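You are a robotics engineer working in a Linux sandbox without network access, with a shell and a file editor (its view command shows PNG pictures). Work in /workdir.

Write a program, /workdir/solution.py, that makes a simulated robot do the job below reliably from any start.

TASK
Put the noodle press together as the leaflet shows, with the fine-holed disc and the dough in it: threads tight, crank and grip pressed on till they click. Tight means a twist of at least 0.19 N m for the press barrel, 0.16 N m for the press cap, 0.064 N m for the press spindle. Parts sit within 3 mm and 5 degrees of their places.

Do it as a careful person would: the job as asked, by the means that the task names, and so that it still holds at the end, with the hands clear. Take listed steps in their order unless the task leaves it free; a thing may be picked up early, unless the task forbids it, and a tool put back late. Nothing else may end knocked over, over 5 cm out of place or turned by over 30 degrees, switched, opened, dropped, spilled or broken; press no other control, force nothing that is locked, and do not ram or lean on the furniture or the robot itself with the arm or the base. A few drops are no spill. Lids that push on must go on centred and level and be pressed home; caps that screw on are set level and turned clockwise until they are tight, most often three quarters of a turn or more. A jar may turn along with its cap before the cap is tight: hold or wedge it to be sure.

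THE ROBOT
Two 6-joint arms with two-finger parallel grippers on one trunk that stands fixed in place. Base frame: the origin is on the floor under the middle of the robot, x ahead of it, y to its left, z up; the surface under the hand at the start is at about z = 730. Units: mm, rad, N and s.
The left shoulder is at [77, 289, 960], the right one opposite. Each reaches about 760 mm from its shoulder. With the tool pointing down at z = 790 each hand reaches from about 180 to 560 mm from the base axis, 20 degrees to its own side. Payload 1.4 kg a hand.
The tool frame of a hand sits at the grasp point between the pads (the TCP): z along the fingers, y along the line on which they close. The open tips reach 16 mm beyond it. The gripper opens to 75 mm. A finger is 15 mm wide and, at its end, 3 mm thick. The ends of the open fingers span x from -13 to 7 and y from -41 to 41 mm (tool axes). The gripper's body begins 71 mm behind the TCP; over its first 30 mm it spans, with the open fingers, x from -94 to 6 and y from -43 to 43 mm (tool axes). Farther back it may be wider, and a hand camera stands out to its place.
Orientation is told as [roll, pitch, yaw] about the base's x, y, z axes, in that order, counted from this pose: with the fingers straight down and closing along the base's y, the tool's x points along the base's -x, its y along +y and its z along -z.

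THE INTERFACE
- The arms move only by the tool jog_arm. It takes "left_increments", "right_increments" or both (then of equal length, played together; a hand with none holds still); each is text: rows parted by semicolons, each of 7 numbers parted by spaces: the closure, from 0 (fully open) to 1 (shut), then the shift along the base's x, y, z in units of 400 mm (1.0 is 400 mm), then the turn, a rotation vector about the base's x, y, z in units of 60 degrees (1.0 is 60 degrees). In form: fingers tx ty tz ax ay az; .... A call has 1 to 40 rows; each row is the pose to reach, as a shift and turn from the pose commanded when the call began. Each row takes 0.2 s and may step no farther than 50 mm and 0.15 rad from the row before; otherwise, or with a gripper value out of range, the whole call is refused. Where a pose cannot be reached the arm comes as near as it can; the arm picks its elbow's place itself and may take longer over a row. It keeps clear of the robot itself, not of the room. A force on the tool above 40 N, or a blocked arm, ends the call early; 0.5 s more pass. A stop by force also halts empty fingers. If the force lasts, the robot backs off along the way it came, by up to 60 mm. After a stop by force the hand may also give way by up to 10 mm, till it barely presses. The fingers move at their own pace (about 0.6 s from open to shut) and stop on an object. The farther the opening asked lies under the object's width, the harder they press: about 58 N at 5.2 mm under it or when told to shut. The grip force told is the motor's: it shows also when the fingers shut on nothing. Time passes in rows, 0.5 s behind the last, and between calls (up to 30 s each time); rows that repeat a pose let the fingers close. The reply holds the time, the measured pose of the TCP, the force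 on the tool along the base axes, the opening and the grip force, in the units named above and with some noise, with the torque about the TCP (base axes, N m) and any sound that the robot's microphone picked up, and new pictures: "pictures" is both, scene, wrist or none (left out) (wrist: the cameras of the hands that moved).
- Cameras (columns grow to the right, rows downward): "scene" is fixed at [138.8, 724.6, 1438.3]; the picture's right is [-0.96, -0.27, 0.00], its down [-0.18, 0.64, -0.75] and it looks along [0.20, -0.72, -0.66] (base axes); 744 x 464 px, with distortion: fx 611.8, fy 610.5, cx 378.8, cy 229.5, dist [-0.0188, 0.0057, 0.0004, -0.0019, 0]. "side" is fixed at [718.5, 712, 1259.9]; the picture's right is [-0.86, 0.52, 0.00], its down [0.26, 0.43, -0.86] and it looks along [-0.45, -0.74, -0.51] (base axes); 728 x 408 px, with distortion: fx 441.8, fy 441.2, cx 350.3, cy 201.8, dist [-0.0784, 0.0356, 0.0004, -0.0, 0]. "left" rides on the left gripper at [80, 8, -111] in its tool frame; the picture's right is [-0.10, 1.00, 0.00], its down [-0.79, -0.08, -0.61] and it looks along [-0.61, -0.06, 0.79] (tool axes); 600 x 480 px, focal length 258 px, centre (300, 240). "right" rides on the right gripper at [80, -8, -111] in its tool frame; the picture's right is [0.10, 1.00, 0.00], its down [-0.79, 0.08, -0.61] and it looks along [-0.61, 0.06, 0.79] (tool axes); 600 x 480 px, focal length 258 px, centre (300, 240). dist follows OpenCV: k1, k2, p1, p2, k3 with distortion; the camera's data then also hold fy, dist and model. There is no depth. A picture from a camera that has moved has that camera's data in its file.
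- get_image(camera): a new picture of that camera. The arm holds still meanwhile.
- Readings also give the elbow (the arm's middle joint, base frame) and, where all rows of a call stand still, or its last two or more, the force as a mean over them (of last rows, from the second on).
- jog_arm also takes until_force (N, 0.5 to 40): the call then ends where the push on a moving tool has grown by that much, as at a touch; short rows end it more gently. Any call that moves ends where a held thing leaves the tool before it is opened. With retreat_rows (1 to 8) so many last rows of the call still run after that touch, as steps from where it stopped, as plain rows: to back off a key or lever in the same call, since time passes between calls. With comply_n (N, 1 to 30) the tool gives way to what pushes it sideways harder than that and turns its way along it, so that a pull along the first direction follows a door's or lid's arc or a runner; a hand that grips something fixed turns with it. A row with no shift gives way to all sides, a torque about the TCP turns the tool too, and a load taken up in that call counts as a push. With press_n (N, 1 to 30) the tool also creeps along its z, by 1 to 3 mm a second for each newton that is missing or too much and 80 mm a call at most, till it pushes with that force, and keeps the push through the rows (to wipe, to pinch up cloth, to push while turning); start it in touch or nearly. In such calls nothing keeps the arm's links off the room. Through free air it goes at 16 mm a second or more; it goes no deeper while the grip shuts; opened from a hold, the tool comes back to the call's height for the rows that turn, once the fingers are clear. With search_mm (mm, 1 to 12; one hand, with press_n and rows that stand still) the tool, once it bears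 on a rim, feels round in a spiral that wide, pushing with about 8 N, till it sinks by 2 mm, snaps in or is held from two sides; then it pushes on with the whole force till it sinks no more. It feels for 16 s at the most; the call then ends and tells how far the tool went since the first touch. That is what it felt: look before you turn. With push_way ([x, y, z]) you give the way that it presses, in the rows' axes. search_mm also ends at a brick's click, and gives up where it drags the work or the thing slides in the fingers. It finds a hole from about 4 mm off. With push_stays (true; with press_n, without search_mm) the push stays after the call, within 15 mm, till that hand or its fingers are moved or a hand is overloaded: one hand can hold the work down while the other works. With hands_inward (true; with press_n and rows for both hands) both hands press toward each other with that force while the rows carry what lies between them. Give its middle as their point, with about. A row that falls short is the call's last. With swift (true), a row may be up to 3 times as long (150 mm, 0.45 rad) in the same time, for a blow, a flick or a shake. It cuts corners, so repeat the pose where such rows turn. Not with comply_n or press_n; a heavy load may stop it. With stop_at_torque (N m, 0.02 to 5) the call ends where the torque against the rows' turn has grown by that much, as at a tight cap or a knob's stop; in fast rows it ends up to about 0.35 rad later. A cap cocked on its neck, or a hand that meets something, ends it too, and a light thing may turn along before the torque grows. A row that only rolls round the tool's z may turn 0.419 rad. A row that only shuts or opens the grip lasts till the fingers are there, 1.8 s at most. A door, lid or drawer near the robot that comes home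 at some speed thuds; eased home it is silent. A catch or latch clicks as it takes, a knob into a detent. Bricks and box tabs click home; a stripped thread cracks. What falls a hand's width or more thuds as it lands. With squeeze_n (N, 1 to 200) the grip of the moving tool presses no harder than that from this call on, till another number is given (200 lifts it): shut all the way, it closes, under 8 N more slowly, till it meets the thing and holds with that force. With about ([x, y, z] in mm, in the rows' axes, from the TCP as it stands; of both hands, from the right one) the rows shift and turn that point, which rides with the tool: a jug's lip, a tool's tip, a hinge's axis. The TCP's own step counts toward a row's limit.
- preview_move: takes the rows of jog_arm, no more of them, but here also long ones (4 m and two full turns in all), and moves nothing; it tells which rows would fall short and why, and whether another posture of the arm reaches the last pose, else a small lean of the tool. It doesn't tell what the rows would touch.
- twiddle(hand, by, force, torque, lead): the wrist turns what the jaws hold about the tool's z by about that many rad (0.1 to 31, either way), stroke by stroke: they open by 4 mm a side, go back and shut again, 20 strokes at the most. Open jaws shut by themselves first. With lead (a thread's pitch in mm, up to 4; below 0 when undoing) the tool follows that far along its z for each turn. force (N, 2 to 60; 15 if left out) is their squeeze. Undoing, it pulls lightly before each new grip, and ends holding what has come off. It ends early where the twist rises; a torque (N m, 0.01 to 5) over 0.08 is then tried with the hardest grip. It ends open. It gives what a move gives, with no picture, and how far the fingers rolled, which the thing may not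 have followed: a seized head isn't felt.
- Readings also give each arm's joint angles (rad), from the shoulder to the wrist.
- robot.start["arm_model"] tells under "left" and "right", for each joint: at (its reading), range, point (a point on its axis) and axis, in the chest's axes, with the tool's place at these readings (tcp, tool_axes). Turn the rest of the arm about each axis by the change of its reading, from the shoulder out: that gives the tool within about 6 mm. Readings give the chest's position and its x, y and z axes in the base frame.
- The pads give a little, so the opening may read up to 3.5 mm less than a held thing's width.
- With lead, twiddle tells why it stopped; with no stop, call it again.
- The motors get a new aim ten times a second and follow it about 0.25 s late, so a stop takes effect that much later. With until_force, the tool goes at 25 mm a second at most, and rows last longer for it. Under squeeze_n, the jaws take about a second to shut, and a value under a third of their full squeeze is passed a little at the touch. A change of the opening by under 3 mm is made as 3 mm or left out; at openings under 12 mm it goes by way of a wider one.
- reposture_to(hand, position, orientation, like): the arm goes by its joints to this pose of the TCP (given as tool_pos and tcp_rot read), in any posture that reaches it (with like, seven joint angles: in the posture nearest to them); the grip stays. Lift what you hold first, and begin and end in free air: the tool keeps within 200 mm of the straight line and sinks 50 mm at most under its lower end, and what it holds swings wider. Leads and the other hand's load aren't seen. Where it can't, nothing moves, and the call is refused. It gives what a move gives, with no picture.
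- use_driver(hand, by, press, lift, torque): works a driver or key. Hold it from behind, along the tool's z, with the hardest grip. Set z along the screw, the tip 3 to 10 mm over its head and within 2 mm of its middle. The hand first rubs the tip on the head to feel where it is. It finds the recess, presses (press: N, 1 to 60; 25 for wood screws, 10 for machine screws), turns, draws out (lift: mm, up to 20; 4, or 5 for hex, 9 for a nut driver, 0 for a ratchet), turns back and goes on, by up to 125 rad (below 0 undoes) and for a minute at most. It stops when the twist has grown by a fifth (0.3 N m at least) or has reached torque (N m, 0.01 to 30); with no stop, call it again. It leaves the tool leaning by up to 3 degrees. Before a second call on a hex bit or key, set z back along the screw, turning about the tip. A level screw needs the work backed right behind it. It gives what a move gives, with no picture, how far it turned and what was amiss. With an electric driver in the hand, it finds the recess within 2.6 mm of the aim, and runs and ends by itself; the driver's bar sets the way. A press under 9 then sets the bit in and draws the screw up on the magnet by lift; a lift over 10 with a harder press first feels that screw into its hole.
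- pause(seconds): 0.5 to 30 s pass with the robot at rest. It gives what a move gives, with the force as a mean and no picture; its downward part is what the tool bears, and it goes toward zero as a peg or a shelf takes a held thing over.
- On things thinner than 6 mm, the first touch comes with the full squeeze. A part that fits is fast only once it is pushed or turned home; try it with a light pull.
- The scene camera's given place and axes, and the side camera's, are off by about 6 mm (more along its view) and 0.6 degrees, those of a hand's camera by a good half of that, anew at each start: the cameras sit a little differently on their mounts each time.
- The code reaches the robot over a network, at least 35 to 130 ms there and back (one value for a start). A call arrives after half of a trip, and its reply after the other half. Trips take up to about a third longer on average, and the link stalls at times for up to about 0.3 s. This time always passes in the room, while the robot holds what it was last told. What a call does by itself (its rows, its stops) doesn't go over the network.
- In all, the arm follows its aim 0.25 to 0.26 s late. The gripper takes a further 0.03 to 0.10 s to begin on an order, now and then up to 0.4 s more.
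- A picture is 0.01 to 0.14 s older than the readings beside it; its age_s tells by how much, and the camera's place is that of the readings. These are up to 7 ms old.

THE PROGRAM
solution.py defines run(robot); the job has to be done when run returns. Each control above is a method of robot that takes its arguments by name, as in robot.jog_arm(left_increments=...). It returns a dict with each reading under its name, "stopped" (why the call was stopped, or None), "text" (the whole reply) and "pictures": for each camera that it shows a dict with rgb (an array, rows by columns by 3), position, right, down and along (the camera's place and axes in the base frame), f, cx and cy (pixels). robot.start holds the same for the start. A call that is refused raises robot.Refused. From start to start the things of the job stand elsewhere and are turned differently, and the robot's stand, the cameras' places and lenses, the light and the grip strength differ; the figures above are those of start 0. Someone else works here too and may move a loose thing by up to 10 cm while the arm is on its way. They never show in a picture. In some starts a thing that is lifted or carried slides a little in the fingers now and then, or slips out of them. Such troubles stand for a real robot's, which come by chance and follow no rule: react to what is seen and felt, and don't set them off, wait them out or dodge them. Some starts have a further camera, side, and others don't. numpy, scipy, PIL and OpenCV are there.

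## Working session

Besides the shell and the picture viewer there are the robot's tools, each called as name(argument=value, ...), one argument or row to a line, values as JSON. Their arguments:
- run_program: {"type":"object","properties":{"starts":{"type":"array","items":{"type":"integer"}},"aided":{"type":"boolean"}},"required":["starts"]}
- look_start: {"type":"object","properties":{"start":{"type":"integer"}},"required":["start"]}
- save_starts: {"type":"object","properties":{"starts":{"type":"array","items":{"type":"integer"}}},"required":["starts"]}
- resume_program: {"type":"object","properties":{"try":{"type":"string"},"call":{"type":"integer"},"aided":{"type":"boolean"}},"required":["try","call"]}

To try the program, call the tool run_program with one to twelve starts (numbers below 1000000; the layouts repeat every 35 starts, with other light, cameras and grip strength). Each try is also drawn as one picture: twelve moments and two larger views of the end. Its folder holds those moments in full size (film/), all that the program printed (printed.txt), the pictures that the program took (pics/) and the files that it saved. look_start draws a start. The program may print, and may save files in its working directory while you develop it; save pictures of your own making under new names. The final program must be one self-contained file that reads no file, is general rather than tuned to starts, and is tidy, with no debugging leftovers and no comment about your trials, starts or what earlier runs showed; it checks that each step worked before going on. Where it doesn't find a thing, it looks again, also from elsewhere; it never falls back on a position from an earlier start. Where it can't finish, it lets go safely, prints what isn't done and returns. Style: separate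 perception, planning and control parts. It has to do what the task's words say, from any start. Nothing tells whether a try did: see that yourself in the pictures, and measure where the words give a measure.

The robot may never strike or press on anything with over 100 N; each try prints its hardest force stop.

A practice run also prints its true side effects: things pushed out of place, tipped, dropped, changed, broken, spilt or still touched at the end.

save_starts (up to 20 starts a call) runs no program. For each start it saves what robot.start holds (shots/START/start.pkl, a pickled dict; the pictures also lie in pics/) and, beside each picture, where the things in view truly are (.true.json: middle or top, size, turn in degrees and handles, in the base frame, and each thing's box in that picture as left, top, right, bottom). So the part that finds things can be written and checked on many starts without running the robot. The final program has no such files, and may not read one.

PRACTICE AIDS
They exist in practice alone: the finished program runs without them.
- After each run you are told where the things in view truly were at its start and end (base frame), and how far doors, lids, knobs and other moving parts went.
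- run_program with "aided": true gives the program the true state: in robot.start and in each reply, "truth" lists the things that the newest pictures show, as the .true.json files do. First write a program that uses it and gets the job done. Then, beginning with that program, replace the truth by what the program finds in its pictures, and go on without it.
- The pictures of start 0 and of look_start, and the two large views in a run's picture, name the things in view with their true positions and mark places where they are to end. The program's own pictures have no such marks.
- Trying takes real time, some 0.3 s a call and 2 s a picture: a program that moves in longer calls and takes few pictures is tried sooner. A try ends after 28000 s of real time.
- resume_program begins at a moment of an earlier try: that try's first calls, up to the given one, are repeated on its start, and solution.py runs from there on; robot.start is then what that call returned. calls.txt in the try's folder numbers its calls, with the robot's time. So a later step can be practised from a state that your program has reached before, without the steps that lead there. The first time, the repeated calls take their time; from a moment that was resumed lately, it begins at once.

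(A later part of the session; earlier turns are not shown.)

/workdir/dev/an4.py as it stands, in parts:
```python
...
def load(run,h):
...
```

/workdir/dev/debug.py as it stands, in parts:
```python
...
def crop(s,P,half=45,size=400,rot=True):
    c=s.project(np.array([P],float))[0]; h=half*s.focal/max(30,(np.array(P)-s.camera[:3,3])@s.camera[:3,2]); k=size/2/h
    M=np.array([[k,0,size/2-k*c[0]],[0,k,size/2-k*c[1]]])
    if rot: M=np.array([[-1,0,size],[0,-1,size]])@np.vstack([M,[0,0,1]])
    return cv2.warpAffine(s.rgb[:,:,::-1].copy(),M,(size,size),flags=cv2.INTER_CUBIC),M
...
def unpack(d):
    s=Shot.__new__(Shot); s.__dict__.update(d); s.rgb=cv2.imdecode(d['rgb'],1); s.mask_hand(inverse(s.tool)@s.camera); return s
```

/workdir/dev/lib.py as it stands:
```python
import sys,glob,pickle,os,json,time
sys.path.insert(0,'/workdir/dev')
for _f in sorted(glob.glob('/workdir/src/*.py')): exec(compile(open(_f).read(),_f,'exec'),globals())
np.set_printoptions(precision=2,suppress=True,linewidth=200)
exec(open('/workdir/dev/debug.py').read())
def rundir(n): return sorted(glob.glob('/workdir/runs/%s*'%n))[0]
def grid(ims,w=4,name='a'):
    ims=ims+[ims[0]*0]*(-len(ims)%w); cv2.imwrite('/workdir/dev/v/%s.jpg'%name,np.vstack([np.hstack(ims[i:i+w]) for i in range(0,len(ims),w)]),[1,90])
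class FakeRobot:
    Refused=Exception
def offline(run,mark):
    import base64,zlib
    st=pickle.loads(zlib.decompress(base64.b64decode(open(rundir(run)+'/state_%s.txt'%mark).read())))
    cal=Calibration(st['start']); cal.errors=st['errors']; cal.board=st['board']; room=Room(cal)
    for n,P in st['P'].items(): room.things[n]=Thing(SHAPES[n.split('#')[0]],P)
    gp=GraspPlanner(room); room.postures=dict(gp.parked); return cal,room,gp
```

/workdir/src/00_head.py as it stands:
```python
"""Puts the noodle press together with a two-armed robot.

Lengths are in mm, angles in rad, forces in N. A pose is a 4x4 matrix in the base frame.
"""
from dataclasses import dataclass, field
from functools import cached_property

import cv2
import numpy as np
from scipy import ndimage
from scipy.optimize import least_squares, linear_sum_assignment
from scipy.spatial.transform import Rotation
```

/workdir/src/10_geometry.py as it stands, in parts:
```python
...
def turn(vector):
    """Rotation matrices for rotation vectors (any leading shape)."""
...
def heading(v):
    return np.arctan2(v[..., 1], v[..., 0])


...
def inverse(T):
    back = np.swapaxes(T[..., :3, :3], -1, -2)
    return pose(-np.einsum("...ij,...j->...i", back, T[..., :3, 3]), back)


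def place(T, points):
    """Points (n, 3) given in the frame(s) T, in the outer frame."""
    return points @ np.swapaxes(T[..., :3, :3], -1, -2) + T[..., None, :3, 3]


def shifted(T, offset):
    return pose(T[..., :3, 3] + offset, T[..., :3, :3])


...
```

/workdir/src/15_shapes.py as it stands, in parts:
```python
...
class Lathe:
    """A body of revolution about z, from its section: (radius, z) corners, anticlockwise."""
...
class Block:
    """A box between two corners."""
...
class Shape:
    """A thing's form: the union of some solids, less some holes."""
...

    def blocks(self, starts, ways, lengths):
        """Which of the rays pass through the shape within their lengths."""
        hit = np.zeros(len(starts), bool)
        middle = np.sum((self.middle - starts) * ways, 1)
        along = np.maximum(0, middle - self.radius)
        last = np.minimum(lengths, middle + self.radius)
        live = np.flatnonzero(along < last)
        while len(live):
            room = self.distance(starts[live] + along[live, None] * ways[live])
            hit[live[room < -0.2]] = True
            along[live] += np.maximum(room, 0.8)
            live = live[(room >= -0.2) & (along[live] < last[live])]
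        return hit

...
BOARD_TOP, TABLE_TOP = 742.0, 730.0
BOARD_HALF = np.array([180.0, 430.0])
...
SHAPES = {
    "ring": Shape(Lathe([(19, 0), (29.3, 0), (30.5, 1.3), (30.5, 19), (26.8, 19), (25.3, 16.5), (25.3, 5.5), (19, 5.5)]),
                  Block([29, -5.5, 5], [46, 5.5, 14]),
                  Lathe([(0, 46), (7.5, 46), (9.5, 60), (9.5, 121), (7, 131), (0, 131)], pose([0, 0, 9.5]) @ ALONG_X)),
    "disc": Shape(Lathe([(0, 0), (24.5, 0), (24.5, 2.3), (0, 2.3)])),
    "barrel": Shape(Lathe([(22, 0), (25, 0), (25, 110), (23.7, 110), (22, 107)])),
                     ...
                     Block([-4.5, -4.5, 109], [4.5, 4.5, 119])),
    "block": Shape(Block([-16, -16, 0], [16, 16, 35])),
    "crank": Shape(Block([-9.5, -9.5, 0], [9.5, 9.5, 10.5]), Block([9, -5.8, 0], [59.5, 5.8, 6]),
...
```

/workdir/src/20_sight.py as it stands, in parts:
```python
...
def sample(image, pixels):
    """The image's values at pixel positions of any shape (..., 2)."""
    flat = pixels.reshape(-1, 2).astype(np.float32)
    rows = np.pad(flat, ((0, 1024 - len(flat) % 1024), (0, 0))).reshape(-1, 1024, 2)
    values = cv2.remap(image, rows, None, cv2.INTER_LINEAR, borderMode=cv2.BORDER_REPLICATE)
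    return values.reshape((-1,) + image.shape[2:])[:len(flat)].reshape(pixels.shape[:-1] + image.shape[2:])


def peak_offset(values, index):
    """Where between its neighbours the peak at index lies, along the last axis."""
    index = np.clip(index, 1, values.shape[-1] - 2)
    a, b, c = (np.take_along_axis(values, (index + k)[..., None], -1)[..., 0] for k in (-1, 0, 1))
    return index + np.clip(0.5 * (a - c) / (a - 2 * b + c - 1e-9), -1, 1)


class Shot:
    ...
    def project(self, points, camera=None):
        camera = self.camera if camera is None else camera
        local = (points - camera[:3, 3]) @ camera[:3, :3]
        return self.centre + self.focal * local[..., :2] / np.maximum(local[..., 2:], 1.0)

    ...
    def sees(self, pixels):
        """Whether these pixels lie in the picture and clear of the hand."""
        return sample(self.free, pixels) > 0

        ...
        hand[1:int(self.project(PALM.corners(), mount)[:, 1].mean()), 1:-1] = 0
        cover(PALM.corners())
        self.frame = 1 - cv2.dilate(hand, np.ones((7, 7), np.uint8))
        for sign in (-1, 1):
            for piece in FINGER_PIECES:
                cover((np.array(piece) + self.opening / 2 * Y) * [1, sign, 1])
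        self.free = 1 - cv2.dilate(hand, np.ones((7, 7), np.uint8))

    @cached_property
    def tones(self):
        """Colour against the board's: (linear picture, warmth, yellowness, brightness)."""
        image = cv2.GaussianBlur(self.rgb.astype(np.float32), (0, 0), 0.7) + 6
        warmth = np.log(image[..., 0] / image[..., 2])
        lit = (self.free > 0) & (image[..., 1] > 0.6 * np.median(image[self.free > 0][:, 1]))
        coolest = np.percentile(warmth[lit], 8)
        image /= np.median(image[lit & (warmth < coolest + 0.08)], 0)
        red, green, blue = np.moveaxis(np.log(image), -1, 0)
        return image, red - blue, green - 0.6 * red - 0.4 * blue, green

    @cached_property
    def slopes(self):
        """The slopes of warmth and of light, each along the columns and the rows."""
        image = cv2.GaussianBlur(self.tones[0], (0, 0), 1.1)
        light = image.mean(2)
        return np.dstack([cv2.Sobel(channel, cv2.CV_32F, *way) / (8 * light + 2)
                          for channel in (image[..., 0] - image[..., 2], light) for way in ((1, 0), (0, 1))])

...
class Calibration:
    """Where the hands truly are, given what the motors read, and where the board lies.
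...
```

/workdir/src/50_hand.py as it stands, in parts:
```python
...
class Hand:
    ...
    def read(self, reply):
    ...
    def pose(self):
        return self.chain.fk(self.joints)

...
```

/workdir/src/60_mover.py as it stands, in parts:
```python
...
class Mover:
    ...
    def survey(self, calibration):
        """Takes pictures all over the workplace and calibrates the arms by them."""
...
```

```bash
cd /workdir
cat runs/015_start0/printed.txt | cut -c1-230 | tail -60; cat dev/x7.py; python3 -c "
import sys; sys.path.insert(0,'dev')
from lib import *
cal,room,gp=offline('015','barrel3')
for n,t in room.things.items(): print(n,t.pose[:3,3],np.degrees(heading(t.pose[:3,0])))
"
```

```text
160 shut t 288 wall 54 off [-0.17  0.11  0.66] j6 -1.21 F [2.9 1.8 0.5] T [-0.09  0.12 -0.01] w 49.8 7.1 LF [-1.7  2.   2.3] None []
161 turned t 294 wall 68 off [ 0.03  1.23 -0.97] j6 1.49 F [ 2.6  1.7 -0.3] T [-0.04  0.05  0.06] w 49.8 6.5 LF [-1.3  1.8  2.3] None []
162 back t 297 wall 76 off [-0.5   3.11  0.31] j6 -1.20 F [ 3.1  3.  -0.6] T [-0.08  0.06 -0.04] w 66.0 0.2 LF [-0.8  2.5  2.9] None []
  fit 163 barrel step [ 0.41 -0.61 -1.77] [0.58 0.16 0.32] m 0.77 s 1.00 d [0.16 0.19 0.32]
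   top [ 352.84 -179.63  865.31]
  truth barrel ([364.0, -175.0, 808.0], 110.0, 0, [753.0, 863.0])
165 shut t 300 wall 85 off [ 0.18 -2.8   0.28] j6 -1.21 F [ 1.1  1.7 -0.1] T [ 0.   -0.01 -0.05] w 49.2 6.1 LF [-1.2  2.4  2.3] None []
166 turned t 304 wall 97 off [-1.33  4.39 -1.42] j6 1.49 F [ 1.6  2.4 -0.1] T [-0.05 -0.05  0.08] w 49.0 5.0 LF [-1.3  1.1  1.9] None []
MARK barrel3 call 166
167 back t 307 wall 105 off [1.65 0.51 1.14] j6 -1.21 F [3.7 2.2 0.5] T [-0.06  0.05 -0.05] w 66.0 0.2 LF [0.3 3.5 2.9] None []
  fit 168 barrel step [-0.22  0.03 -0.99] [0.39 0.26 1.78] m 0.74 s 1.00 d [0.14 0.21 0.33]
   top [ 352.88 -179.96  864.32]
  truth barrel ([364.0, -176.0, 806.0], -57.0, 0, [751.0, 861.0])
170 shut t 310 wall 112 off [-0.89 -0.36 -4.08] j6 -1.20 F [-0.2 -0.3  2.3] T [-0.02  0.1   0.04] w 49.8 9.9 LF [-1.1  1.6  2. ] None []
171 turned t 315 wall 125 off [-1.63  1.63 -4.57] j6 1.47 F [ 2.7  2.7 -3.5] T [ 0.15 -0.14  0.06] w 49.8 10.2 LF [-0.5  0.2  1.5] None []
172 back t 318 wall 133 off [-0.53 -1.13  3.42] j6 -1.21 F [3.3 3.  0.6] T [-0.04  0.04 -0.03] w 66.0 0.2 LF [-0.5  1.1  1.7] None []
  fit 173 barrel step [-0.75 -0.95 -0.75] [0.27 0.03 0.75] m 0.70 s 1.00 d [0.15 0.22 0.35]
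   top [ 352.16 -181.16  863.56]
  truth barrel ([364.0, -177.0, 805.0], 135.0, 0, [750.0, 860.0])
175 shut t 321 wall 140 off [-0.4  -1.23 -4.66] j6 -1.21 F [-1.3 -0.3  1.8] T [ 0.   -0.03  0.06] w 49.2 7.0 LF [-0.6  1.7  1.7] None []
176 turned t 325 wall 149 off [-0.79  0.87 -2.26] j6 1.46 F [ 2.7  0.9 -4.1] T [ 0.04 -0.06  0.19] w 49.2 7.5 LF [0.2 0.6 0.9] None []
177 back t 328 wall 156 off [0.41 0.15 4.08] j6 -1.21 F [ 3.   1.4 -0.1] T [-0.03  0.07  0.01] w 66.2 0.2 LF [-0.1  1.6  2.9] None []
  fit 178 barrel step [-0.63 -0.8  -1.08] [ 0.07 -0.04  1.74] m 0.70 s 1.00 d [0.15 0.21 0.35]
   top [ 351.51 -182.01  862.48]
  truth barrel ([363.0, -177.0, 804.0], -10.0, 0, [749.0, 859.0])
180 shut t 331 wall 163 off [-0.4  -0.2  -2.26] j6 -1.22 F [-0.5 -0.6  2.7] T [ 0.06  0.13 -0.01] w 49.8 8.7 LF [-0.4  1.8  1.8] None []
181 turned t 337 wall 182 off [ 0.95 -1.45  0.98] j6 1.47 F [ 3.2  0.4 -0.5] T [-0.05  0.07  0.18] w 49.2 6.3 LF [-0.9  0.6  1.8] None []
182 back t 340 wall 191 off [0.71 0.68 2.57] j6 -1.22 F [3.6 2.2 0.6] T [-0.04  0.04 -0.03] w 66.0 0.1 LF [-0.1  1.8  2.1] None []
  fit 183 barrel step [ 0.05 -0.01 -0.44] [ 0.04 -0.01  1.84] m 0.71 s 1.00 d [0.15 0.22 0.33]
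   top [ 351.57 -182.04  862.04]
  truth barrel ([363.0, -178.0, 804.0], -12.0, 0, [749.0, 859.0])
185 shut t 344 wall 200 off [-0.   -0.74 -3.49] j6 -1.21 F [ 1.1 -0.8  2.1] T [-0.03  0.12  0.  ] w 50.0 6.4 LF [-2.   1.4  1.8] None []
186 turned t 347 wall 210 off [-2.53  6.21  1.69] j6 1.47 F [ 1.5  2.9 -1.1] T [-0.05  0.05  0.16] w 49.2 5.0 LF [-0.6 -0.2  0.4] None []
  fit 187 barrel step [ 0.01 -0.32 -0.31] [ 0.86  0.01 -1.18] m 0.62 s 1.00 d [0.19 0.24 0.36]
   top [ 351.57 -183.2   861.71]
  truth barrel ([364.0, -180.0, 804.0], -12.0, 0, [749.0, 859.0])
189 shut 5 t 352 wall 223 off [-3.33 -1.48  1.87] j6 0.35 F [-1.2 -1.  -0.4] T [ 0.05 -0.02  0.03] w 49.2 6.5 LF [-0.4  1.3  0.5] None []
190 turned t 354 wall 230 off [-0.82  0.14  1.26] j6 0.79 F [ 1.4  1.8 -0.1] T [-0.02  0.07  0.27] w 49.6 6.6 LF [0.7 0.2 0.3] None []
  truth barrel ([364.0, -180.0, 804.0], -12.0, 0, [749.0, 859.0])
  truth ring ([364.0, -130.0, 752.0], -90.0, 0, [742.0, 762.0])
193 shut 12 t 358 wall 241 off [-0.39 -0.2  -0.33] j6 0.35 F [-2.6 -1.1  0.4] T [ 0.05 -0.03 -0.03] w 49.2 14.7 LF [-0.5  0.7  1.1] None []
194 turned t 361 wall 252 off [ 2.81 -1.08 -0.35] j6 0.78 F [1.7 1.  0.1] T [0.06 0.02 0.29] w 49.4 10.1 LF [1.  0.1 0. ] None []
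  truth barrel ([364.0, -180.0, 804.0], -12.0, 0, [749.0, 859.0])
  truth ring ([364.0, -129.0, 752.0], -90.0, 0, [742.0, 761.0])
197 shut 18 t 364 wall 262 off [-0.32  0.08 -0.24] j6 0.35 F [-2.6 -1.8 -0.4] T [ 0.01 -0.05 -0.06] w 49.2 17.2 LF [-1.2  0.6  0.5] None []
198 turned t 367 wall 270 off [ 1.73 -0.41  0.11] j6 0.76 F [ 2.   1.4 -0.3] T [-0.06  0.    0.45] w 49.2 17.1 LF [-0.1  1.6  0.6] None []
  truth barrel ([364.0, -179.0, 804.0], -12.0, 0, [749.0, 859.0])
  truth ring ([364.0, -129.0, 751.0], -90.0, 0, [742.0, 761.0])
201 shut 27 t 370 wall 279 off [0.77 0.16 0.23] j6 0.35 F [-0.5 -0.7 -1. ] T [-0.03 -0.05 -0.07] w 49.2 24.1 LF [0.  1.2 1.7] None []
202 turned t 373 wall 287 off [ 1.37 -0.82  0.47] j6 0.75 F [ 2.7  0.7 -0.2] T [-0.06  0.07  0.58] w 48.8 22.7 LF [0.2 0.3 0.5] None []
  truth barrel ([363.0, -180.0, 804.0], -13.0, 0, [749.0, 859.0])
  truth ring ([364.0, -130.0, 752.0], -91.0, 0, [742.0, 761.0])
205 shut 40 t 376 wall 298 off [-0.09 -0.05  0.32] j6 0.35 F [-2.9 -1.2 -1. ] T [ 0.05  0.02 -0.03] w 49.2 35.0 LF [-1.3  1.4  1.4] None []
206 turned t 379 wall 308 off [ 0.36 -0.69  0.36] j6 0.74 F [ 2.3  1.6 -0.5] T [-0.23  0.06  0.65] w 48.8 34.9 LF [-0.9  1.9  0.7] None []
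  truth barrel ([363.0, -180.0, 804.0], -13.0, 0, [749.0, 859.0])
  truth ring ([364.0, -130.0, 752.0], -91.0, 0, [742.0, 761.0])
209 shut 200 t 382 wall 318 off [-0.32 -0.17 -0.24] j6 0.35 F [-1.8 -1.1  1.2] T [ 0.   -0.06  0.04] w 49.0 57.9 LF [-1.4  1.9  0.9] None []
210 turned t 385 wall 329 off [-3.43 -2.41  0.16] j6 0.75 F [2.6 0.  0.7] T [ 0.16 -0.01  0.46] w 48.8 57.9 LF [-0.6  1.8  1.2] None []
  truth barrel ([356.0, -180.0, 804.0], -16.0, 0, [749.0, 859.0])
  truth ring ([360.0, -130.0, 752.0], -94.0, 0, [742.0, 761.0])
def script(w):
    L,R,m=w.L,w.R,w.m
    w.align(R,'ring',26,rounds=2,within=.7); w.tr('barrel','ring'); w.st(R)
    R.move(w.goal(R,w.P('ring')@pose([0,0,13])),5,touch=True,rest=2); w.st(R); R.shot(); w.tr('barrel'); w.mark('barrelin')
    for k in range(8):
        r=w.tw(R,('barrel','ring'),by=1.5 if k<3 else 6,force=20,torque=0.3,lead=3)
        if k==1: w.mark('barrel2')
        if 'twist' in r['text'] and 'no stop' not in r['text'] and k>2: break
    w.mark('barreltight')
ring [ 349.39 -178.28  742.  ] 89.14231541068764
dough [485.86 223.26 742.  ] -161.42981200878796
piston [375.17 266.09 742.  ] 85.570187991119
cap [197.48 -92.58 742.  ] 24.570187991131807
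spindle [ 445.46 -362.45  742.  ] -90.42981200873453
crank [ 335.61 -341.63  750.  ] -90.42981200873453
grip [450.02 -19.87 753.  ] 0.0
block [ 445.46 -362.45  742.  ] -90.42981200873453
disc#1 [269.55  98.88 752.  ] -90.42981200873453
disc#2 [269.55 268.88 752.  ] -90.42981200873453
disc [ 350.16 -174.69  749.19] 90.07210673922155
```

View /workdir/runs/015_start0/film.png

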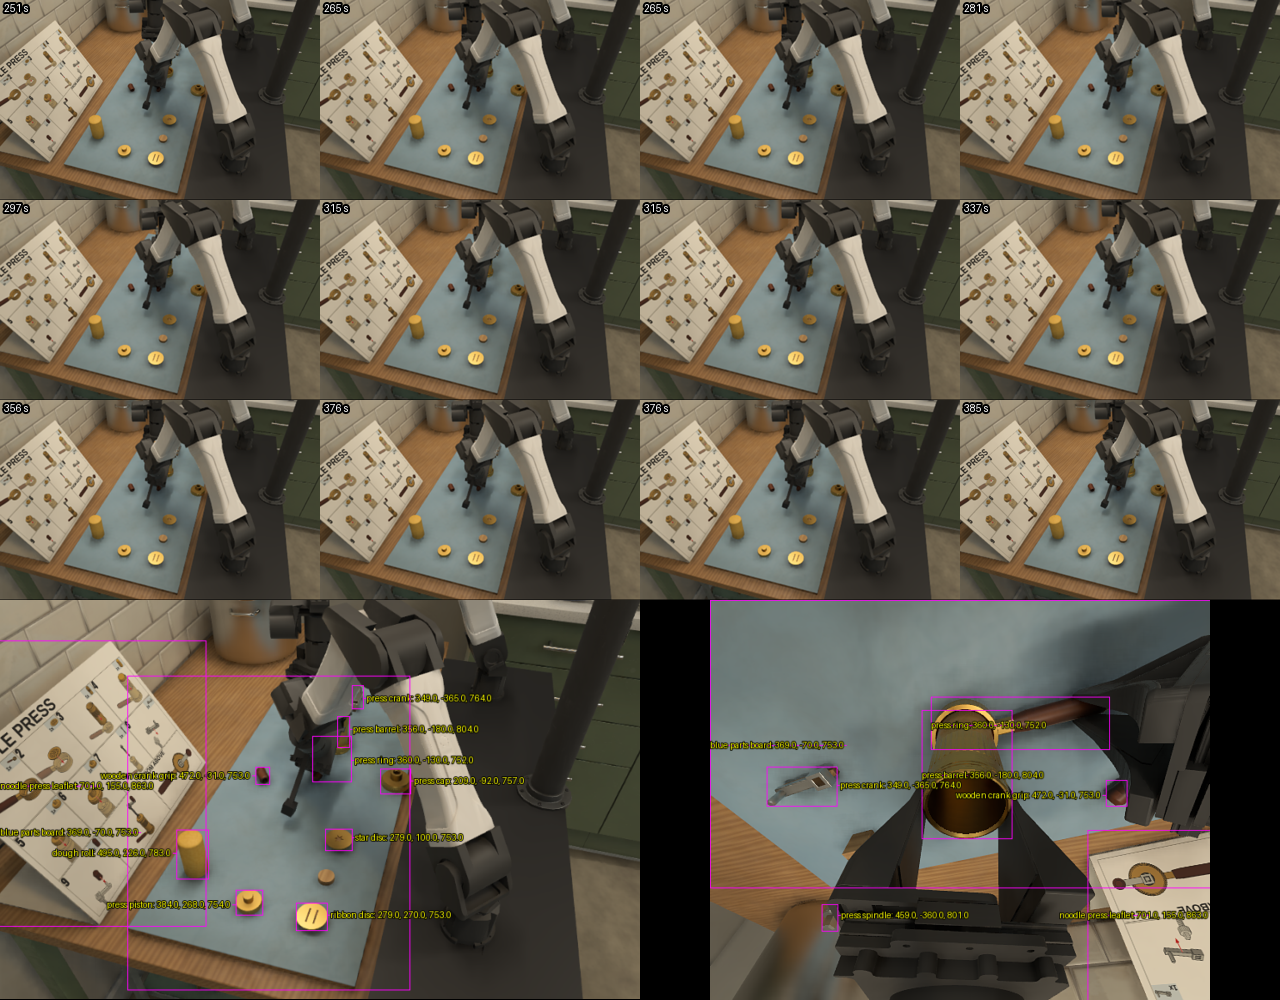

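```bash
cd /workdir && cat >> dev/lib.py <<'E'
def survey(s):
    D=pickle.load(open(glob.glob('/workdir/runs/01[678]_start%d/survey.pkl'%s)[0],'rb'))
    cal=Calibration(D['start']); cal.errors=D['errors']; cal.board=D['board']; cal.shots=[unpack(x) for x in D['shots']]
    T=D['truth']; c=T['blue parts board']['centre']; B=pose([*cal.board[:2],0],turn(cal.board[2]*Z))@pose([-c[0],-c[1],0])
    D['C']={n:place(B,np.array([t['centre']]))[0] for n,t in T.items()}; D['B']=B
    D['C2']={n:place(B,np.array([t['centre']]))[0] for n,t in D.get('truth2',T).items()}
    return cal,D
E
cat > dev/d1.py <<'E'
from lib import *
ims=[]
for s,k in((27,11),(27,12),(32,11),(2,12)):
    cal,D=survey(s); sh=cal.shots[k]; im,w,y,b=sh.tones
    g=lambda a,lo,hi: cv2.applyColorMap((np.clip((a-lo)/(hi-lo),0,1)*255).astype(np.uint8),cv2.COLORMAP_TURBO)
    ims+=[cv2.resize(x[::-1,::-1][120:].copy(),None,fx=.7,fy=.7,interpolation=cv2.INTER_AREA) for x in (sh.rgb[:,:,::-1],g(w,-.1,1.9),g(y,-.2,.3))]
grid(ims,3)
E
cd dev && python3 d1.py
```

```text
(no output)
```

View /workdir/dev/v/a.jpg

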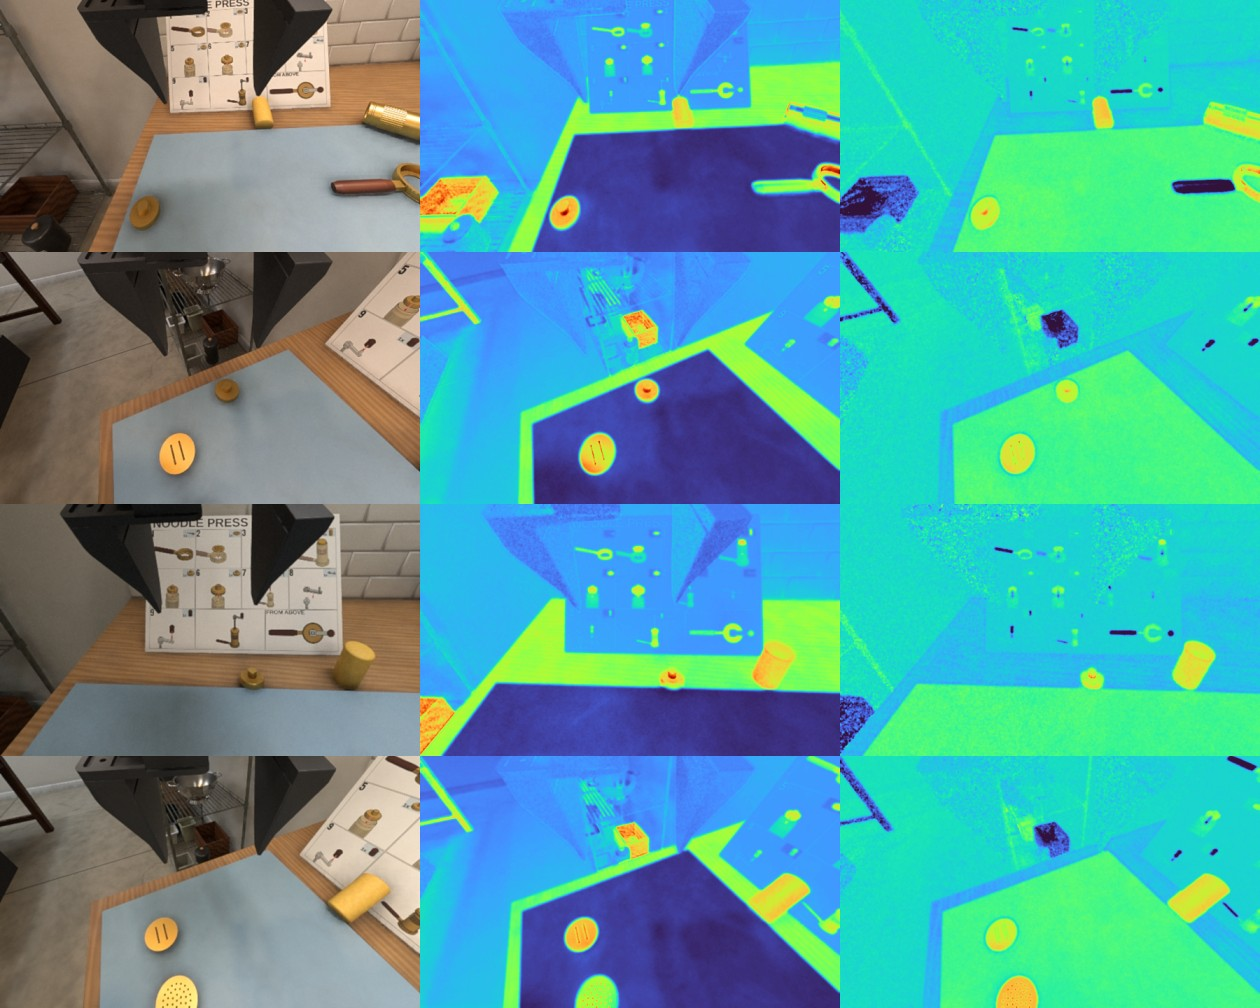

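```bash
cd /workdir/dev && cat > d2.py <<'E'
from lib import *
from collections import defaultdict
S=defaultdict(list)
for s in range(35):
    cal,D=survey(s); C=D['C']; B=cal.board_pose
    pts={n:C[n]+[0,0,dz] for n,dz in(('dough roll',0),('press barrel',0),('press cap',-3),('press piston',-5),('fine-holed disc',0),('wooden crank grip',0))}
    pts['spindle']=C['press spindle']+[0,0,44]; pts['block']=C['press spindle']+[0,0,-42]; pts['hub']=C['press crank']+[0,25,-9]; pts['arm']=C['press crank']+[0,-5,-10]
    pts['handle']=C['press ring']+[0,40,0]
    for k,p in enumerate(([200,-100,-12],[205,-250,-12],[200,350,-12],[0,450,-12],[0,-450,-12])): pts['table%d'%k]=place(B,np.array([p],float))[0]
    for k,p in enumerate(([-160,400,0],[160,400,0],[-160,-400,0],[-30,120,0],[30,-330,0])): pts['board%d'%k]=place(B,np.array([p],float))[0]
    for sh in cal.shots:
        im,w,y,b=sh.tones
        for n,p in pts.items():
            if (p-sh.camera[:3,3])@sh.camera[:3,2]<50 or np.linalg.norm(p-sh.camera[:3,3])>520: continue
            px=sh.project(p[None])
            if sh.sees(px)[0]: S[n.rstrip('0123456789')].append([sample(a,px)[0] for a in(w,y,b)])
for n,v in S.items():
    v=np.array(v); print('%-18s'%n,len(v),*[np.percentile(v[:,k],[3,15,50,85,97]) for k in range(3)])
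E
time python3 d2.py
```

```text
press barrel       191 [0.52 0.79 1.05 1.15 1.2 ] [0.   0.05 0.07 0.09 0.12] [-0.45 -0.3  -0.03  0.21  0.46]
press cap          201 [0.56 1.03 1.61 1.83 2.05] [0.03 0.07 0.14 0.2  0.27] [-1.14 -1.01 -0.78 -0.15  0.3 ]
hub                217 [0.17 0.22 0.33 0.54 0.7 ] [-0.09 -0.07 -0.06 -0.05 -0.04] [-1.25 -0.92 -0.41 -0.07  0.26]
arm                210 [0.08 0.17 0.24 0.27 0.32] [-0.06 -0.06 -0.05 -0.04 -0.03] [-0.33 -0.2   0.18  0.45  0.6 ]
handle             182 [0.62 0.7  0.79 0.85 0.9 ] [-0.22 -0.22 -0.2  -0.19 -0.18] [-0.87 -0.74 -0.57 -0.49 -0.38]
table              859 [0.48 0.73 0.83 0.88 0.98] [-0.09 -0.08 -0.07 -0.05  0.05] [-0.45 -0.35 -0.24 -0.14  0.17]
board              947 [-0.19 -0.03 -0.01  0.02  0.08] [-0.01 -0.    0.    0.01  0.05] [-0.25 -0.11 -0.02  0.06  0.44]
wooden crank grip  203 [0.52 0.64 0.76 0.9  0.97] [-0.25 -0.23 -0.21 -0.18 -0.12] [-1.21 -1.   -0.78 -0.56 -0.41]
spindle            171 [0.19 0.21 0.24 0.28 0.33] [-0.06 -0.05 -0.04 -0.04 -0.03] [-0.88 -0.66 -0.41 -0.27 -0.11]
block              209 [0.7  0.73 0.77 0.82 0.85] [-0.08 -0.07 -0.06 -0.04 -0.03] [-0.74 -0.61 -0.31 -0.14 -0.05]
press piston       209 [0.63 1.12 1.49 1.78 1.92] [0.03 0.06 0.13 0.18 0.22] [-0.98 -0.82 -0.61 -0.33  0.39]
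fine-holed disc    209 [0.66 0.87 1.05 1.14 1.28] [0.04 0.05 0.06 0.09 0.12] [-0.55 -0.32 -0.11  0.19  0.43]
dough roll         193 [1.03 1.07 1.13 1.19 1.24] [0.07 0.09 0.1  0.12 0.13] [-0.63 -0.49 -0.35  0.09  0.2 ]
real	0m12.014s
user	0m11.841s
sys	0m0.292s
```

```bash
cd /workdir/dev && cat > d3.py <<'E'
from lib import *
ims=[]
for n,half in(('press barrel',70),('wooden crank grip',28),('press cap',38),('press piston',30),('press crank',45)):
  for s in (0,3,9,14,21,27):
    cal,D=survey(s); sh=unpack(D['close'][n]); ims.append(crop(sh,D['C2'][n],half,210)[0])
for s in (0,14):
  cal,D=survey(s)
  for n in('fine-holed disc','star disc','ribbon disc'): ims.append(crop(unpack(D['close'][n]),D['C2'][n],32,210)[0])
grid(ims,6)
E
python3 d3.py
```

```text
(no output)
```

View /workdir/dev/v/a.jpg

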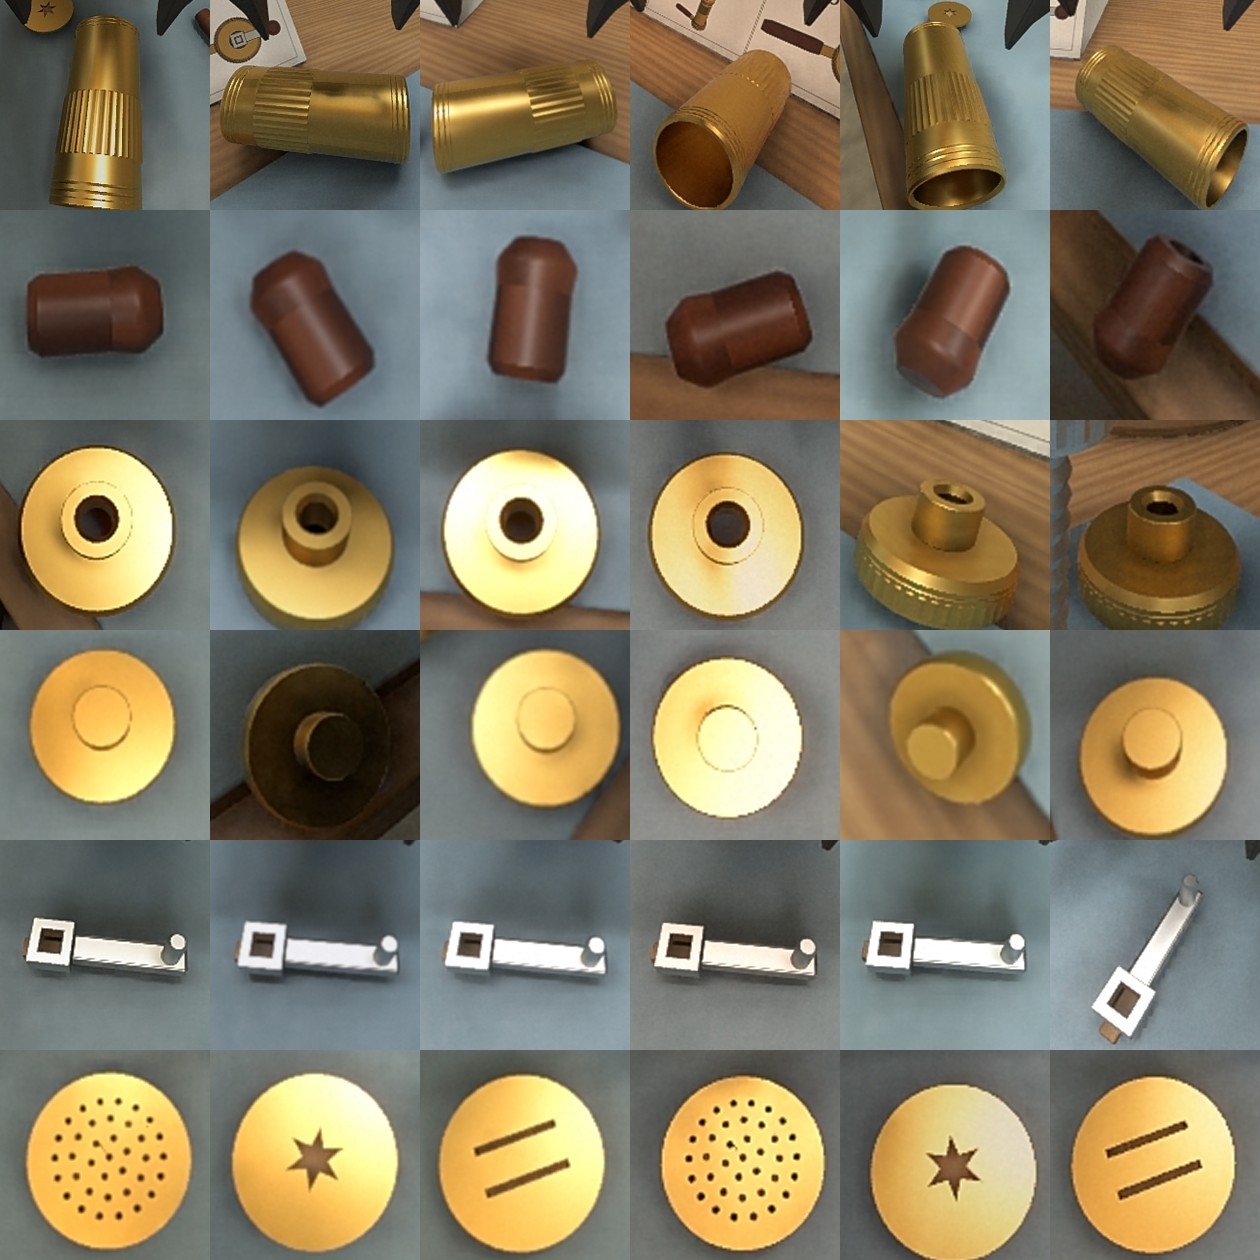

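```bash
cd /workdir && python3 - <<'E'
import re
p='src/20_sight.py'; s=open(p).read()
s=s.replace('''    @cached_property
    def slopes(self):''','''    @cached_property
    def materials(self):
        """How much each pixel looks like brass or dough, like dark wood, like the table and like the board."""
        _, warmth, yellowness, _ = self.tones
        yellow = ramp(warmth, 0.3, 0.55) * ramp(yellowness, -0.025, 0.015)
        red = ramp(yellowness, -0.10, -0.15)
        board = ramp(warmth, 0.2, 0.08) * ramp(yellowness, -0.04, -0.02) * (self.rgb.min(2) < 245)
        return np.dstack([yellow, red, ramp(warmth, 0.45, 0.65) * (1 - yellow) * (1 - red), board]).astype(np.float32)

    @cached_property
    def slopes(self):''')
s=s.replace('''def peak_offset(''','''def ramp(values, none, full):
    return np.clip((values - none) / (full - none), 0, 1)


def peak_offset(''')
open(p,'w').write(s)
p='src/00_head.py'; s=open(p).read()
s=s.replace('from scipy.optimize import least_squares, linear_sum_assignment\n','from scipy.optimize import least_squares\nfrom scipy.spatial import ConvexHull\n')
open(p,'w').write(s)
p='src/15_shapes.py'; s=open(p).read()
s=s.replace('''    def blocks(self, starts''','''    @cached_property
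    def probes(self):
        """Points spread through the shape, and points in a shell round it."""
        stride = max(2.5, self.radius / 12)
        cells = np.stack(np.meshgrid(*[np.arange(a - 12, b + 12, stride) for a, b in zip(self.corners.min(0), self.corners.max(0))]), -1).reshape(-1, 3)
        cells += np.random.default_rng(0).uniform(0, stride, cells.shape)
        distance, planes = self.distance(cells), ConvexHull(self.corners).equations
        inner, shell = cells[distance < 0], cells[(distance > 3) & (distance < 9) & ((cells @ planes[:, :3].T + planes[:, 3]).max(1) > 3)]
        return inner[::len(inner) // 200 + 1], shell[::len(shell) // 200 + 1]

    def blocks(self, starts''')
s=s.replace('''    "block": Shape(''','''    "post": Shape(Lathe([(0, 0), (12.5, 0), (12.5, 10), (0, 10)])),
    "bar": Shape(Block([-13, -3.5, 0], [55, 3.5, 8])),
    "block": Shape(''')
open(p,'w').write(s)
E
cat > src/30_find.py <<'E'
# =============================================================================
# Perception: finding the parts
# =============================================================================

YELLOW, RED, PLAIN = np.eye(3)
UPRIGHT, UPSIDE_DOWN, ON_SIDE, ON_FLANK = np.eye(3), turn(np.pi * X), turn(np.pi / 2 * Y), turn(np.pi / 2 * X)


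@dataclass
class Rest:
    """A way to lie: the part's axes, the height of its support, how many headings differ, and how unusual it is."""

    axes: np.ndarray
    height: float = 0.0
    headings: int = 1
    oddity: float = 0.0

    def poses(self, shape):
        """The part's poses with its middle over the origin."""
        axes = turn(np.linspace(0, 2 * np.pi, self.headings, endpoint=False)[:, None] * Z) @ self.axes
        lowest = (shape.corners @ self.axes.T)[:, 2].min()
        return pose(-(axes @ shape.middle) * [1, 1, 0] + (self.height - lowest) * Z, axes)


# The colours of each part, and its ways to lie.
LOOKS = {
    "ring": (YELLOW + RED, [Rest(UPRIGHT, 0, 36)]),
    "barrel": (YELLOW, [Rest(ON_SIDE, 0, 24), Rest(UPRIGHT)]),
    "dough": (YELLOW, [Rest(UPRIGHT), Rest(ON_SIDE, 0, 24)]),
    "cap": (YELLOW, [Rest(UPRIGHT), Rest(UPSIDE_DOWN, oddity=0.1)]),
    "piston": (YELLOW, [Rest(UPRIGHT), Rest(UPSIDE_DOWN, oddity=0.1)]),
    "disc": (YELLOW, [Rest(UPRIGHT, 10), Rest(UPRIGHT, oddity=0.05)]),
    "grip": (RED, [Rest(ON_SIDE, 0, 24), Rest(UPRIGHT, oddity=0.05)]),
    "spindle": (PLAIN, [Rest(UPRIGHT), Rest(ON_SIDE, 0, 36, 0.1)]),
    "block": (PLAIN, [Rest(UPRIGHT, 0, 24)]),
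    "crank": (PLAIN, [Rest(UPRIGHT, 8, 36), Rest(UPRIGHT, 0, 36, 0.1), Rest(ON_FLANK, 0, 36, 0.1), Rest(ON_FLANK.T, 0, 36, 0.1)]),
}


def floor_height(local, spread=0.0):
    """The height of the board or the table under points; both in the board's frame."""
    return np.where(np.all(np.abs(local[..., :2]) < BOARD_HALF + np.asarray(spread)[..., None], -1), 0.0, TABLE_TOP - BOARD_TOP)


class Volume:
    """The space over the workplace, carved by pictures: how surely each cell holds something of each colour."""

    CELL = 3.5
    LOW, HIGH = np.array([-250.0, -490.0, -14.0]), np.array([330.0, 490.0, 130.0])

    def __init__(self, board_pose, shots):
        self.board_pose = board_pose
        self.random = np.random.default_rng(0)
        lines = [np.arange(a, b, self.CELL, dtype=np.float32) for a, b in zip(self.LOW, self.HIGH)]
        self.cells = np.stack(np.meshgrid(*lines, indexing="ij"), -1)
        points = self.cells.reshape(-1, 3)
        votes, weights = np.zeros((len(points), 4), np.float32), np.zeros((len(points), 2), np.float32)
        live = np.arange(len(points))
        for shot in shots:
            camera = (inverse(board_pose) @ shot.camera).astype(np.float32)
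            pixels = shot.project(points[live], camera)
            seen = shot.sees(pixels) & ((points[live] - camera[:3, 3]) @ camera[:3, 2] > 40)
            index, rays = live[seen], points[live[seen]] - camera[:3, 3]
            yellow, red, table, board = sample(shot.materials, pixels[seen]).T
            over_board = floor_height(camera[:3, 3] + rays * camera[2, 3] / np.maximum(-rays[:, 2:], 1e-3), -4.0) == 0
            empty = np.where(over_board, board, np.maximum(board, table))
            plain = (1 - yellow) * (1 - red) * (1 - empty)
            weight = 300 / np.maximum(np.linalg.norm(rays, axis=1), 200)
            votes[index] += weight[:, None] * np.c_[yellow, red, plain * over_board, empty]
            weights[index] += weight[:, None] * np.c_[np.ones(len(index)), np.where(over_board, 1, 1 - plain)]
            live = live[votes[live, 3] < 2.5]
        shares = votes[:, :3] / (weights[:, [0, 0, 1]] + 0.1)
        solid = ramp(votes[:, 3] / (weights[:, 0] + 0.1), 0.4, 0.05)
        self.filled = (ramp(shares, 0.25, 0.7) * solid[:, None]).reshape(self.cells.shape).astype(np.float32)

    def clear(self, shape, where, margin=5.0):
        """Empties the cells that a known thing accounts for."""
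        where = inverse(self.board_pose) @ where
        near = np.argwhere(self.filled.any(-1))
        points = place(inverse(where), self.cells[tuple(near.T)])
        planes = ConvexHull(shape.corners).equations
        inside = ((points @ planes[:, :3].T + planes[:, 3]).max(1) < margin) & (shape.distance(points) < margin + 22)
        self.filled[tuple(near[inside].T)] = 0

    def _scores(self, grid, shape, poses, order):
        inner, shell = (ndimage.map_coordinates(grid, np.moveaxis((place(poses, points) - self.LOW) / self.CELL, -1, 0), order=order).mean(-1)
                        for points in shape.probes)
        return inner - 0.8 * shell

    def _refine(self, grid, shape, where, free):
        """Climbs from a pose to the best one near it: on its level, or else free to tilt and rise."""
        spread = np.array([4, 4, 4, 0.2, 0.2, 0.15] if free else [3, 3, 0, 0, 0, 0.08])
        for scale in np.geomspace(1.0, 0.15, 14 if free else 6):
            steps = np.vstack([np.zeros(6), self.random.normal(0, scale * spread, (80, 6))])
            middle = place(where, shape.middle[None])[0]
            poses = pose(middle + steps[:, :3], turn(steps[:, 3:])) @ pose(-middle) @ where
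            corners = place(poses, shape.corners)
            sunk = (floor_height(corners, -3.0) - corners[..., 2]).max(-1)
            scores = self._scores(grid, shape, poses, 1) - 0.02 * free * np.maximum(np.abs(sunk) - 1.5, 0)
            where = poses[scores.argmax()]
        return scores.max(), where

    def find(self, name, count=3):
        """The likeliest places of a part that lie apart from each other, as (score, pose), the best first."""
        shape, (colour, rests) = SHAPES[name], LOOKS[name]
        grid = np.minimum(self.filled @ colour.astype(np.float32), 1)
        columns = ndimage.maximum_filter(grid.max(2), 3)[::2, ::2] > 0.5
        spots = self.cells[::2, ::2, 0][columns] * [1, 1, 0]
        spots[:, 2] = floor_height(spots)
        if not len(spots):
            return []
        seeds = []
        for rest in rests:
            for origin in rest.poses(shape):
                poses = shifted(origin, spots)
                seeds += zip(self._scores(grid, shape, poses, 0) - rest.oddity, poses, spots, [rest] * len(spots))
        seeds.sort(key=lambda seed: -seed[0])
        found = []
        while seeds and len(found) < count:
            near = [seed for seed in seeds if np.linalg.norm(seed[2] - seeds[0][2]) < max(shape.radius, 30)]
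            seeds = [seed for seed in seeds if np.linalg.norm(seed[2] - seeds[0][2]) >= max(shape.radius, 30)]
            options = []
            for rest in rests:
                for _, where, spot, _ in [seed for seed in near if seed[3] is rest][:1]:
                    options.append(self._refine(grid, shape, where, False) + (rest.oddity,))
                    if np.any(np.abs(spot[:2]) > BOARD_HALF - 0.4 * shape.radius):
                        options.append(self._refine(grid, shape, where, True) + (rest.oddity + 0.05,))
            found.append(max(((score - oddity, self.board_pose @ where) for score, where, oddity in options), key=lambda item: item[0]))
        return sorted(found, key=lambda item: -item[0])
E
cat > dev/d4.py <<'E'
from lib import *
NM={'ring':'press ring','disc':'fine-holed disc','barrel':'press barrel','dough':'dough roll','piston':'press piston','cap':'press cap','spindle':'press spindle','crank':'press crank','grip':'wooden crank grip','block':'press spindle'}
ims=[]
for s in map(int,sys.argv[1:]):
    cal,D=survey(s); t0=time.time(); V=Volume(cal.board_pose,cal.shots); t1=time.time()
    ims.append(np.vstack([(V.filled.max(2)@np.array([[0,255,255],[0,0,255],[255,100,0]])).clip(0,255)[::-1,::-1],(V.filled.max(0)@np.array([[0,255,255],[0,0,255],[255,100,0]])).clip(0,255).transpose(1,0,2)[::-1,::-1]]).astype(np.uint8))
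    print(s,'%.1f'%(t1-t0))
    for n in LOOKS:
        F=V.find(n,4 if n=='disc' else 3); t=D['truth'][NM[n]]
        print('  %-8s'%n,' | '.join('%.2f %s t%d'%(sc,np.rint(place(P,SHAPES[n].middle[None])[0]-D['C'][NM[n]]).astype(int),np.degrees(np.arccos(P[2,2].clip(-1,1)))) for sc,P in F),' truth tilt',t['tilt'])
    print('  %.1f'%(time.time()-t1))
grid([cv2.resize(i,None,fx=2,fy=2,interpolation=0) for i in ims],2)
E
cd dev && python3 d4.py 0 21 27 32
```

```text
0 3.3
  ring     0.76 [0 0 1] t0 | 0.39 [-103   52    1] t0 | 0.35 [-121  264    1] t0  truth tilt 0
  barrel   0.74 [0 2 0] t89 | 0.37 [204 226  30] t0 | 0.27 [-102  -84  -12] t89  truth tilt 90
  dough    0.83 [2 1 0] t0 | 0.57 [-193 -203  -20] t89 | 0.51 [-216 -244  -20] t89  truth tilt 0
  cap      0.78 [0 1 0] t0 | 0.59 [ 77 368   0] t0 | 0.56 [ 76 283   0] t0  truth tilt 0
  piston   0.83 [0 3 0] t0 | 0.80 [-107  -78    0] t0 | 0.80 [-106    6    0] t0  truth tilt 0
  disc     0.62 [ 0 89  0] t0 | 0.62 [0 3 0] t0 | 0.61 [  0 -82   0] t0 | 0.53 [218  42   0] t0  truth tilt 0
  grip     0.86 [0 2 0] t89 | 0.71 [-62  55   0] t89 | 0.70 [-63  11   0] t89  truth tilt 88
  spindle  0.44 [ 2 -1  0] t0 | 0.41 [-110  -23  -48] t89 | 0.32 [-111   37  -48] t89  truth tilt 0
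  block    0.79 [  1  -2 -42] t0 | 0.67 [  0   6 -42] t0 | 0.32 [-110    9  -42] t0  truth tilt 0
  crank    0.53 [0 2 0] t0 | 0.46 [ 1 22  0] t0 | 0.41 [109  12   0] t0  truth tilt 0
  7.5
21 3.1
  ring     0.73 [0 0 1] t0 | 0.49 [-22 -92   1] t0 | 0.38 [-180   37    1] t0  truth tilt 0
  barrel   0.66 [-1  1  0] t89 | 0.46 [-10 -25   0] t91 | 0.38 [ 147 -173   30] t0  truth tilt 90
  dough    0.78 [ 0 -2  0] t0 | 0.56 [-144  193  -20] t89 | 0.56 [-162  147   -5] t62  truth tilt 0
  cap      0.77 [-1  1 -3] t17 | 0.60 [-284  215    3] t0 | 0.59 [-287  307    3] t0  truth tilt 20
  piston   0.80 [-281  114    3] t0 | 0.79 [-280   29    3] t0 | 0.78 [-277  -56    3] t0  truth tilt 35
  disc     0.63 [-1  3  0] t0 | 0.62 [  2 -83   0] t0 | 0.60 [-3 88  0] t0 | 0.56 [ 290 -298  -17] t14  truth tilt 0
  grip     0.84 [0 0 0] t89 | 0.66 [-84 215   0] t89 | 0.65 [-82 172   0] t89  truth tilt 88
  spindle  0.40 [-109  -28  -48] t89 | 0.32 [ 1 -1  0] t0 | 0.30 [-111   35  -48] t89  truth tilt 0
  block    0.78 [  1   0 -42] t0 | 0.30 [-112    9  -42] t0 | 0.15 [-119  -16  -42] t0  truth tilt 0
  crank    0.50 [ 11   1 -12] t89 | 0.40 [ 0 23  0] t0 | 0.39 [107  -2   0] t0  truth tilt 0
  6.5
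27 3.1
  ring     0.75 [ 0 -1  1] t0 | 0.41 [ 111 -119    1] t0 | 0.41 [194 158 -11] t0  truth tilt 0
  barrel   0.60 [-4  0  0] t89 | 0.43 [ 65 265 -12] t89 | 0.22 [  -9 -280    0] t89  truth tilt 90
  dough    0.75 [0 0 1] t78 | 0.57 [ -62 -278    8] t89 | 0.54 [ -38 -258   -4] t89  truth tilt 82
  cap      0.69 [0 0 0] t0 | 0.54 [-255  609    0] t0 | 0.53 [ 34 292 -12] t0  truth tilt 0
  piston   0.79 [-105  -57    0] t0 | 0.78 [ -98 -230    0] t0 | 0.77 [0 3 0] t0  truth tilt 0
  disc     0.57 [-1  2  0] t0 | 0.55 [-5 88  0] t0 | 0.54 [  3 -84   0] t0 | 0.46 [101 150 -10] t0  truth tilt 0
  grip     0.76 [-2 -1  0] t57 | 0.65 [229  28   6] t89 | 0.64 [231 -17   6] t89  truth tilt 131
  spindle  0.34 [-108  -29  -48] t89 | 0.34 [-24  11 -48] t89 | 0.33 [ 36  -6 -48] t89  truth tilt 0
  block    0.76 [  0   1 -42] t0 | 0.29 [-108    6  -42] t0 | 0.18 [-108  -19  -42] t0  truth tilt 0
  crank    0.45 [ -9   1 -12] t89 | 0.40 [107  11   0] t0 | 0.29 [ 0 28  0] t0  truth tilt 0
  7.3
32 3.0
  ring     0.75 [1 0 1] t0 | 0.42 [-217  -24  -11] t0 | 0.33 [-137  275    1] t0  truth tilt 0
  barrel   0.60 [-1  3  0] t89 | 0.41 [-2 30  1] t89 | 0.33 [378 -44  18] t0  truth tilt 90
  dough    0.84 [1 1 0] t0 | 0.53 [-370   77   -8] t89 | 0.53 [-383   32  -20] t89  truth tilt 0
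  cap      0.84 [0 2 0] t0 | 0.56 [-41 312   0] t0 | 0.54 [-40 229   0] t0  truth tilt 0
  piston   0.78 [-288   57    6] t0 | 0.77 [-291  227    6] t0 | 0.77 [-290  142    6] t0  truth tilt 21
  disc     0.59 [-1  3  0] t0 | 0.59 [-1 88  0] t0 | 0.59 [  1 -82   0] t0 | 0.50 [ -86 -260  -22] t0  truth tilt 0
  grip     0.84 [-1  2  0] t89 | 0.71 [159 320   0] t89 | 0.70 [158 363   0] t89  truth tilt 88
  spindle  0.46 [2 0 0] t0 | 0.43 [-109  -25  -48] t89 | 0.34 [-110   28  -48] t89  truth tilt 0
  block    0.77 [  1   0 -42] t0 | 0.32 [-109   11  -42] t0 | 0.22 [-110  -11  -42] t0  truth tilt 0
  crank    0.54 [ 10   2 -12] t89 | 0.40 [116  11   0] t0 | 0.39 [ 10  27 -12] t89  truth tilt 0
  7.3
```

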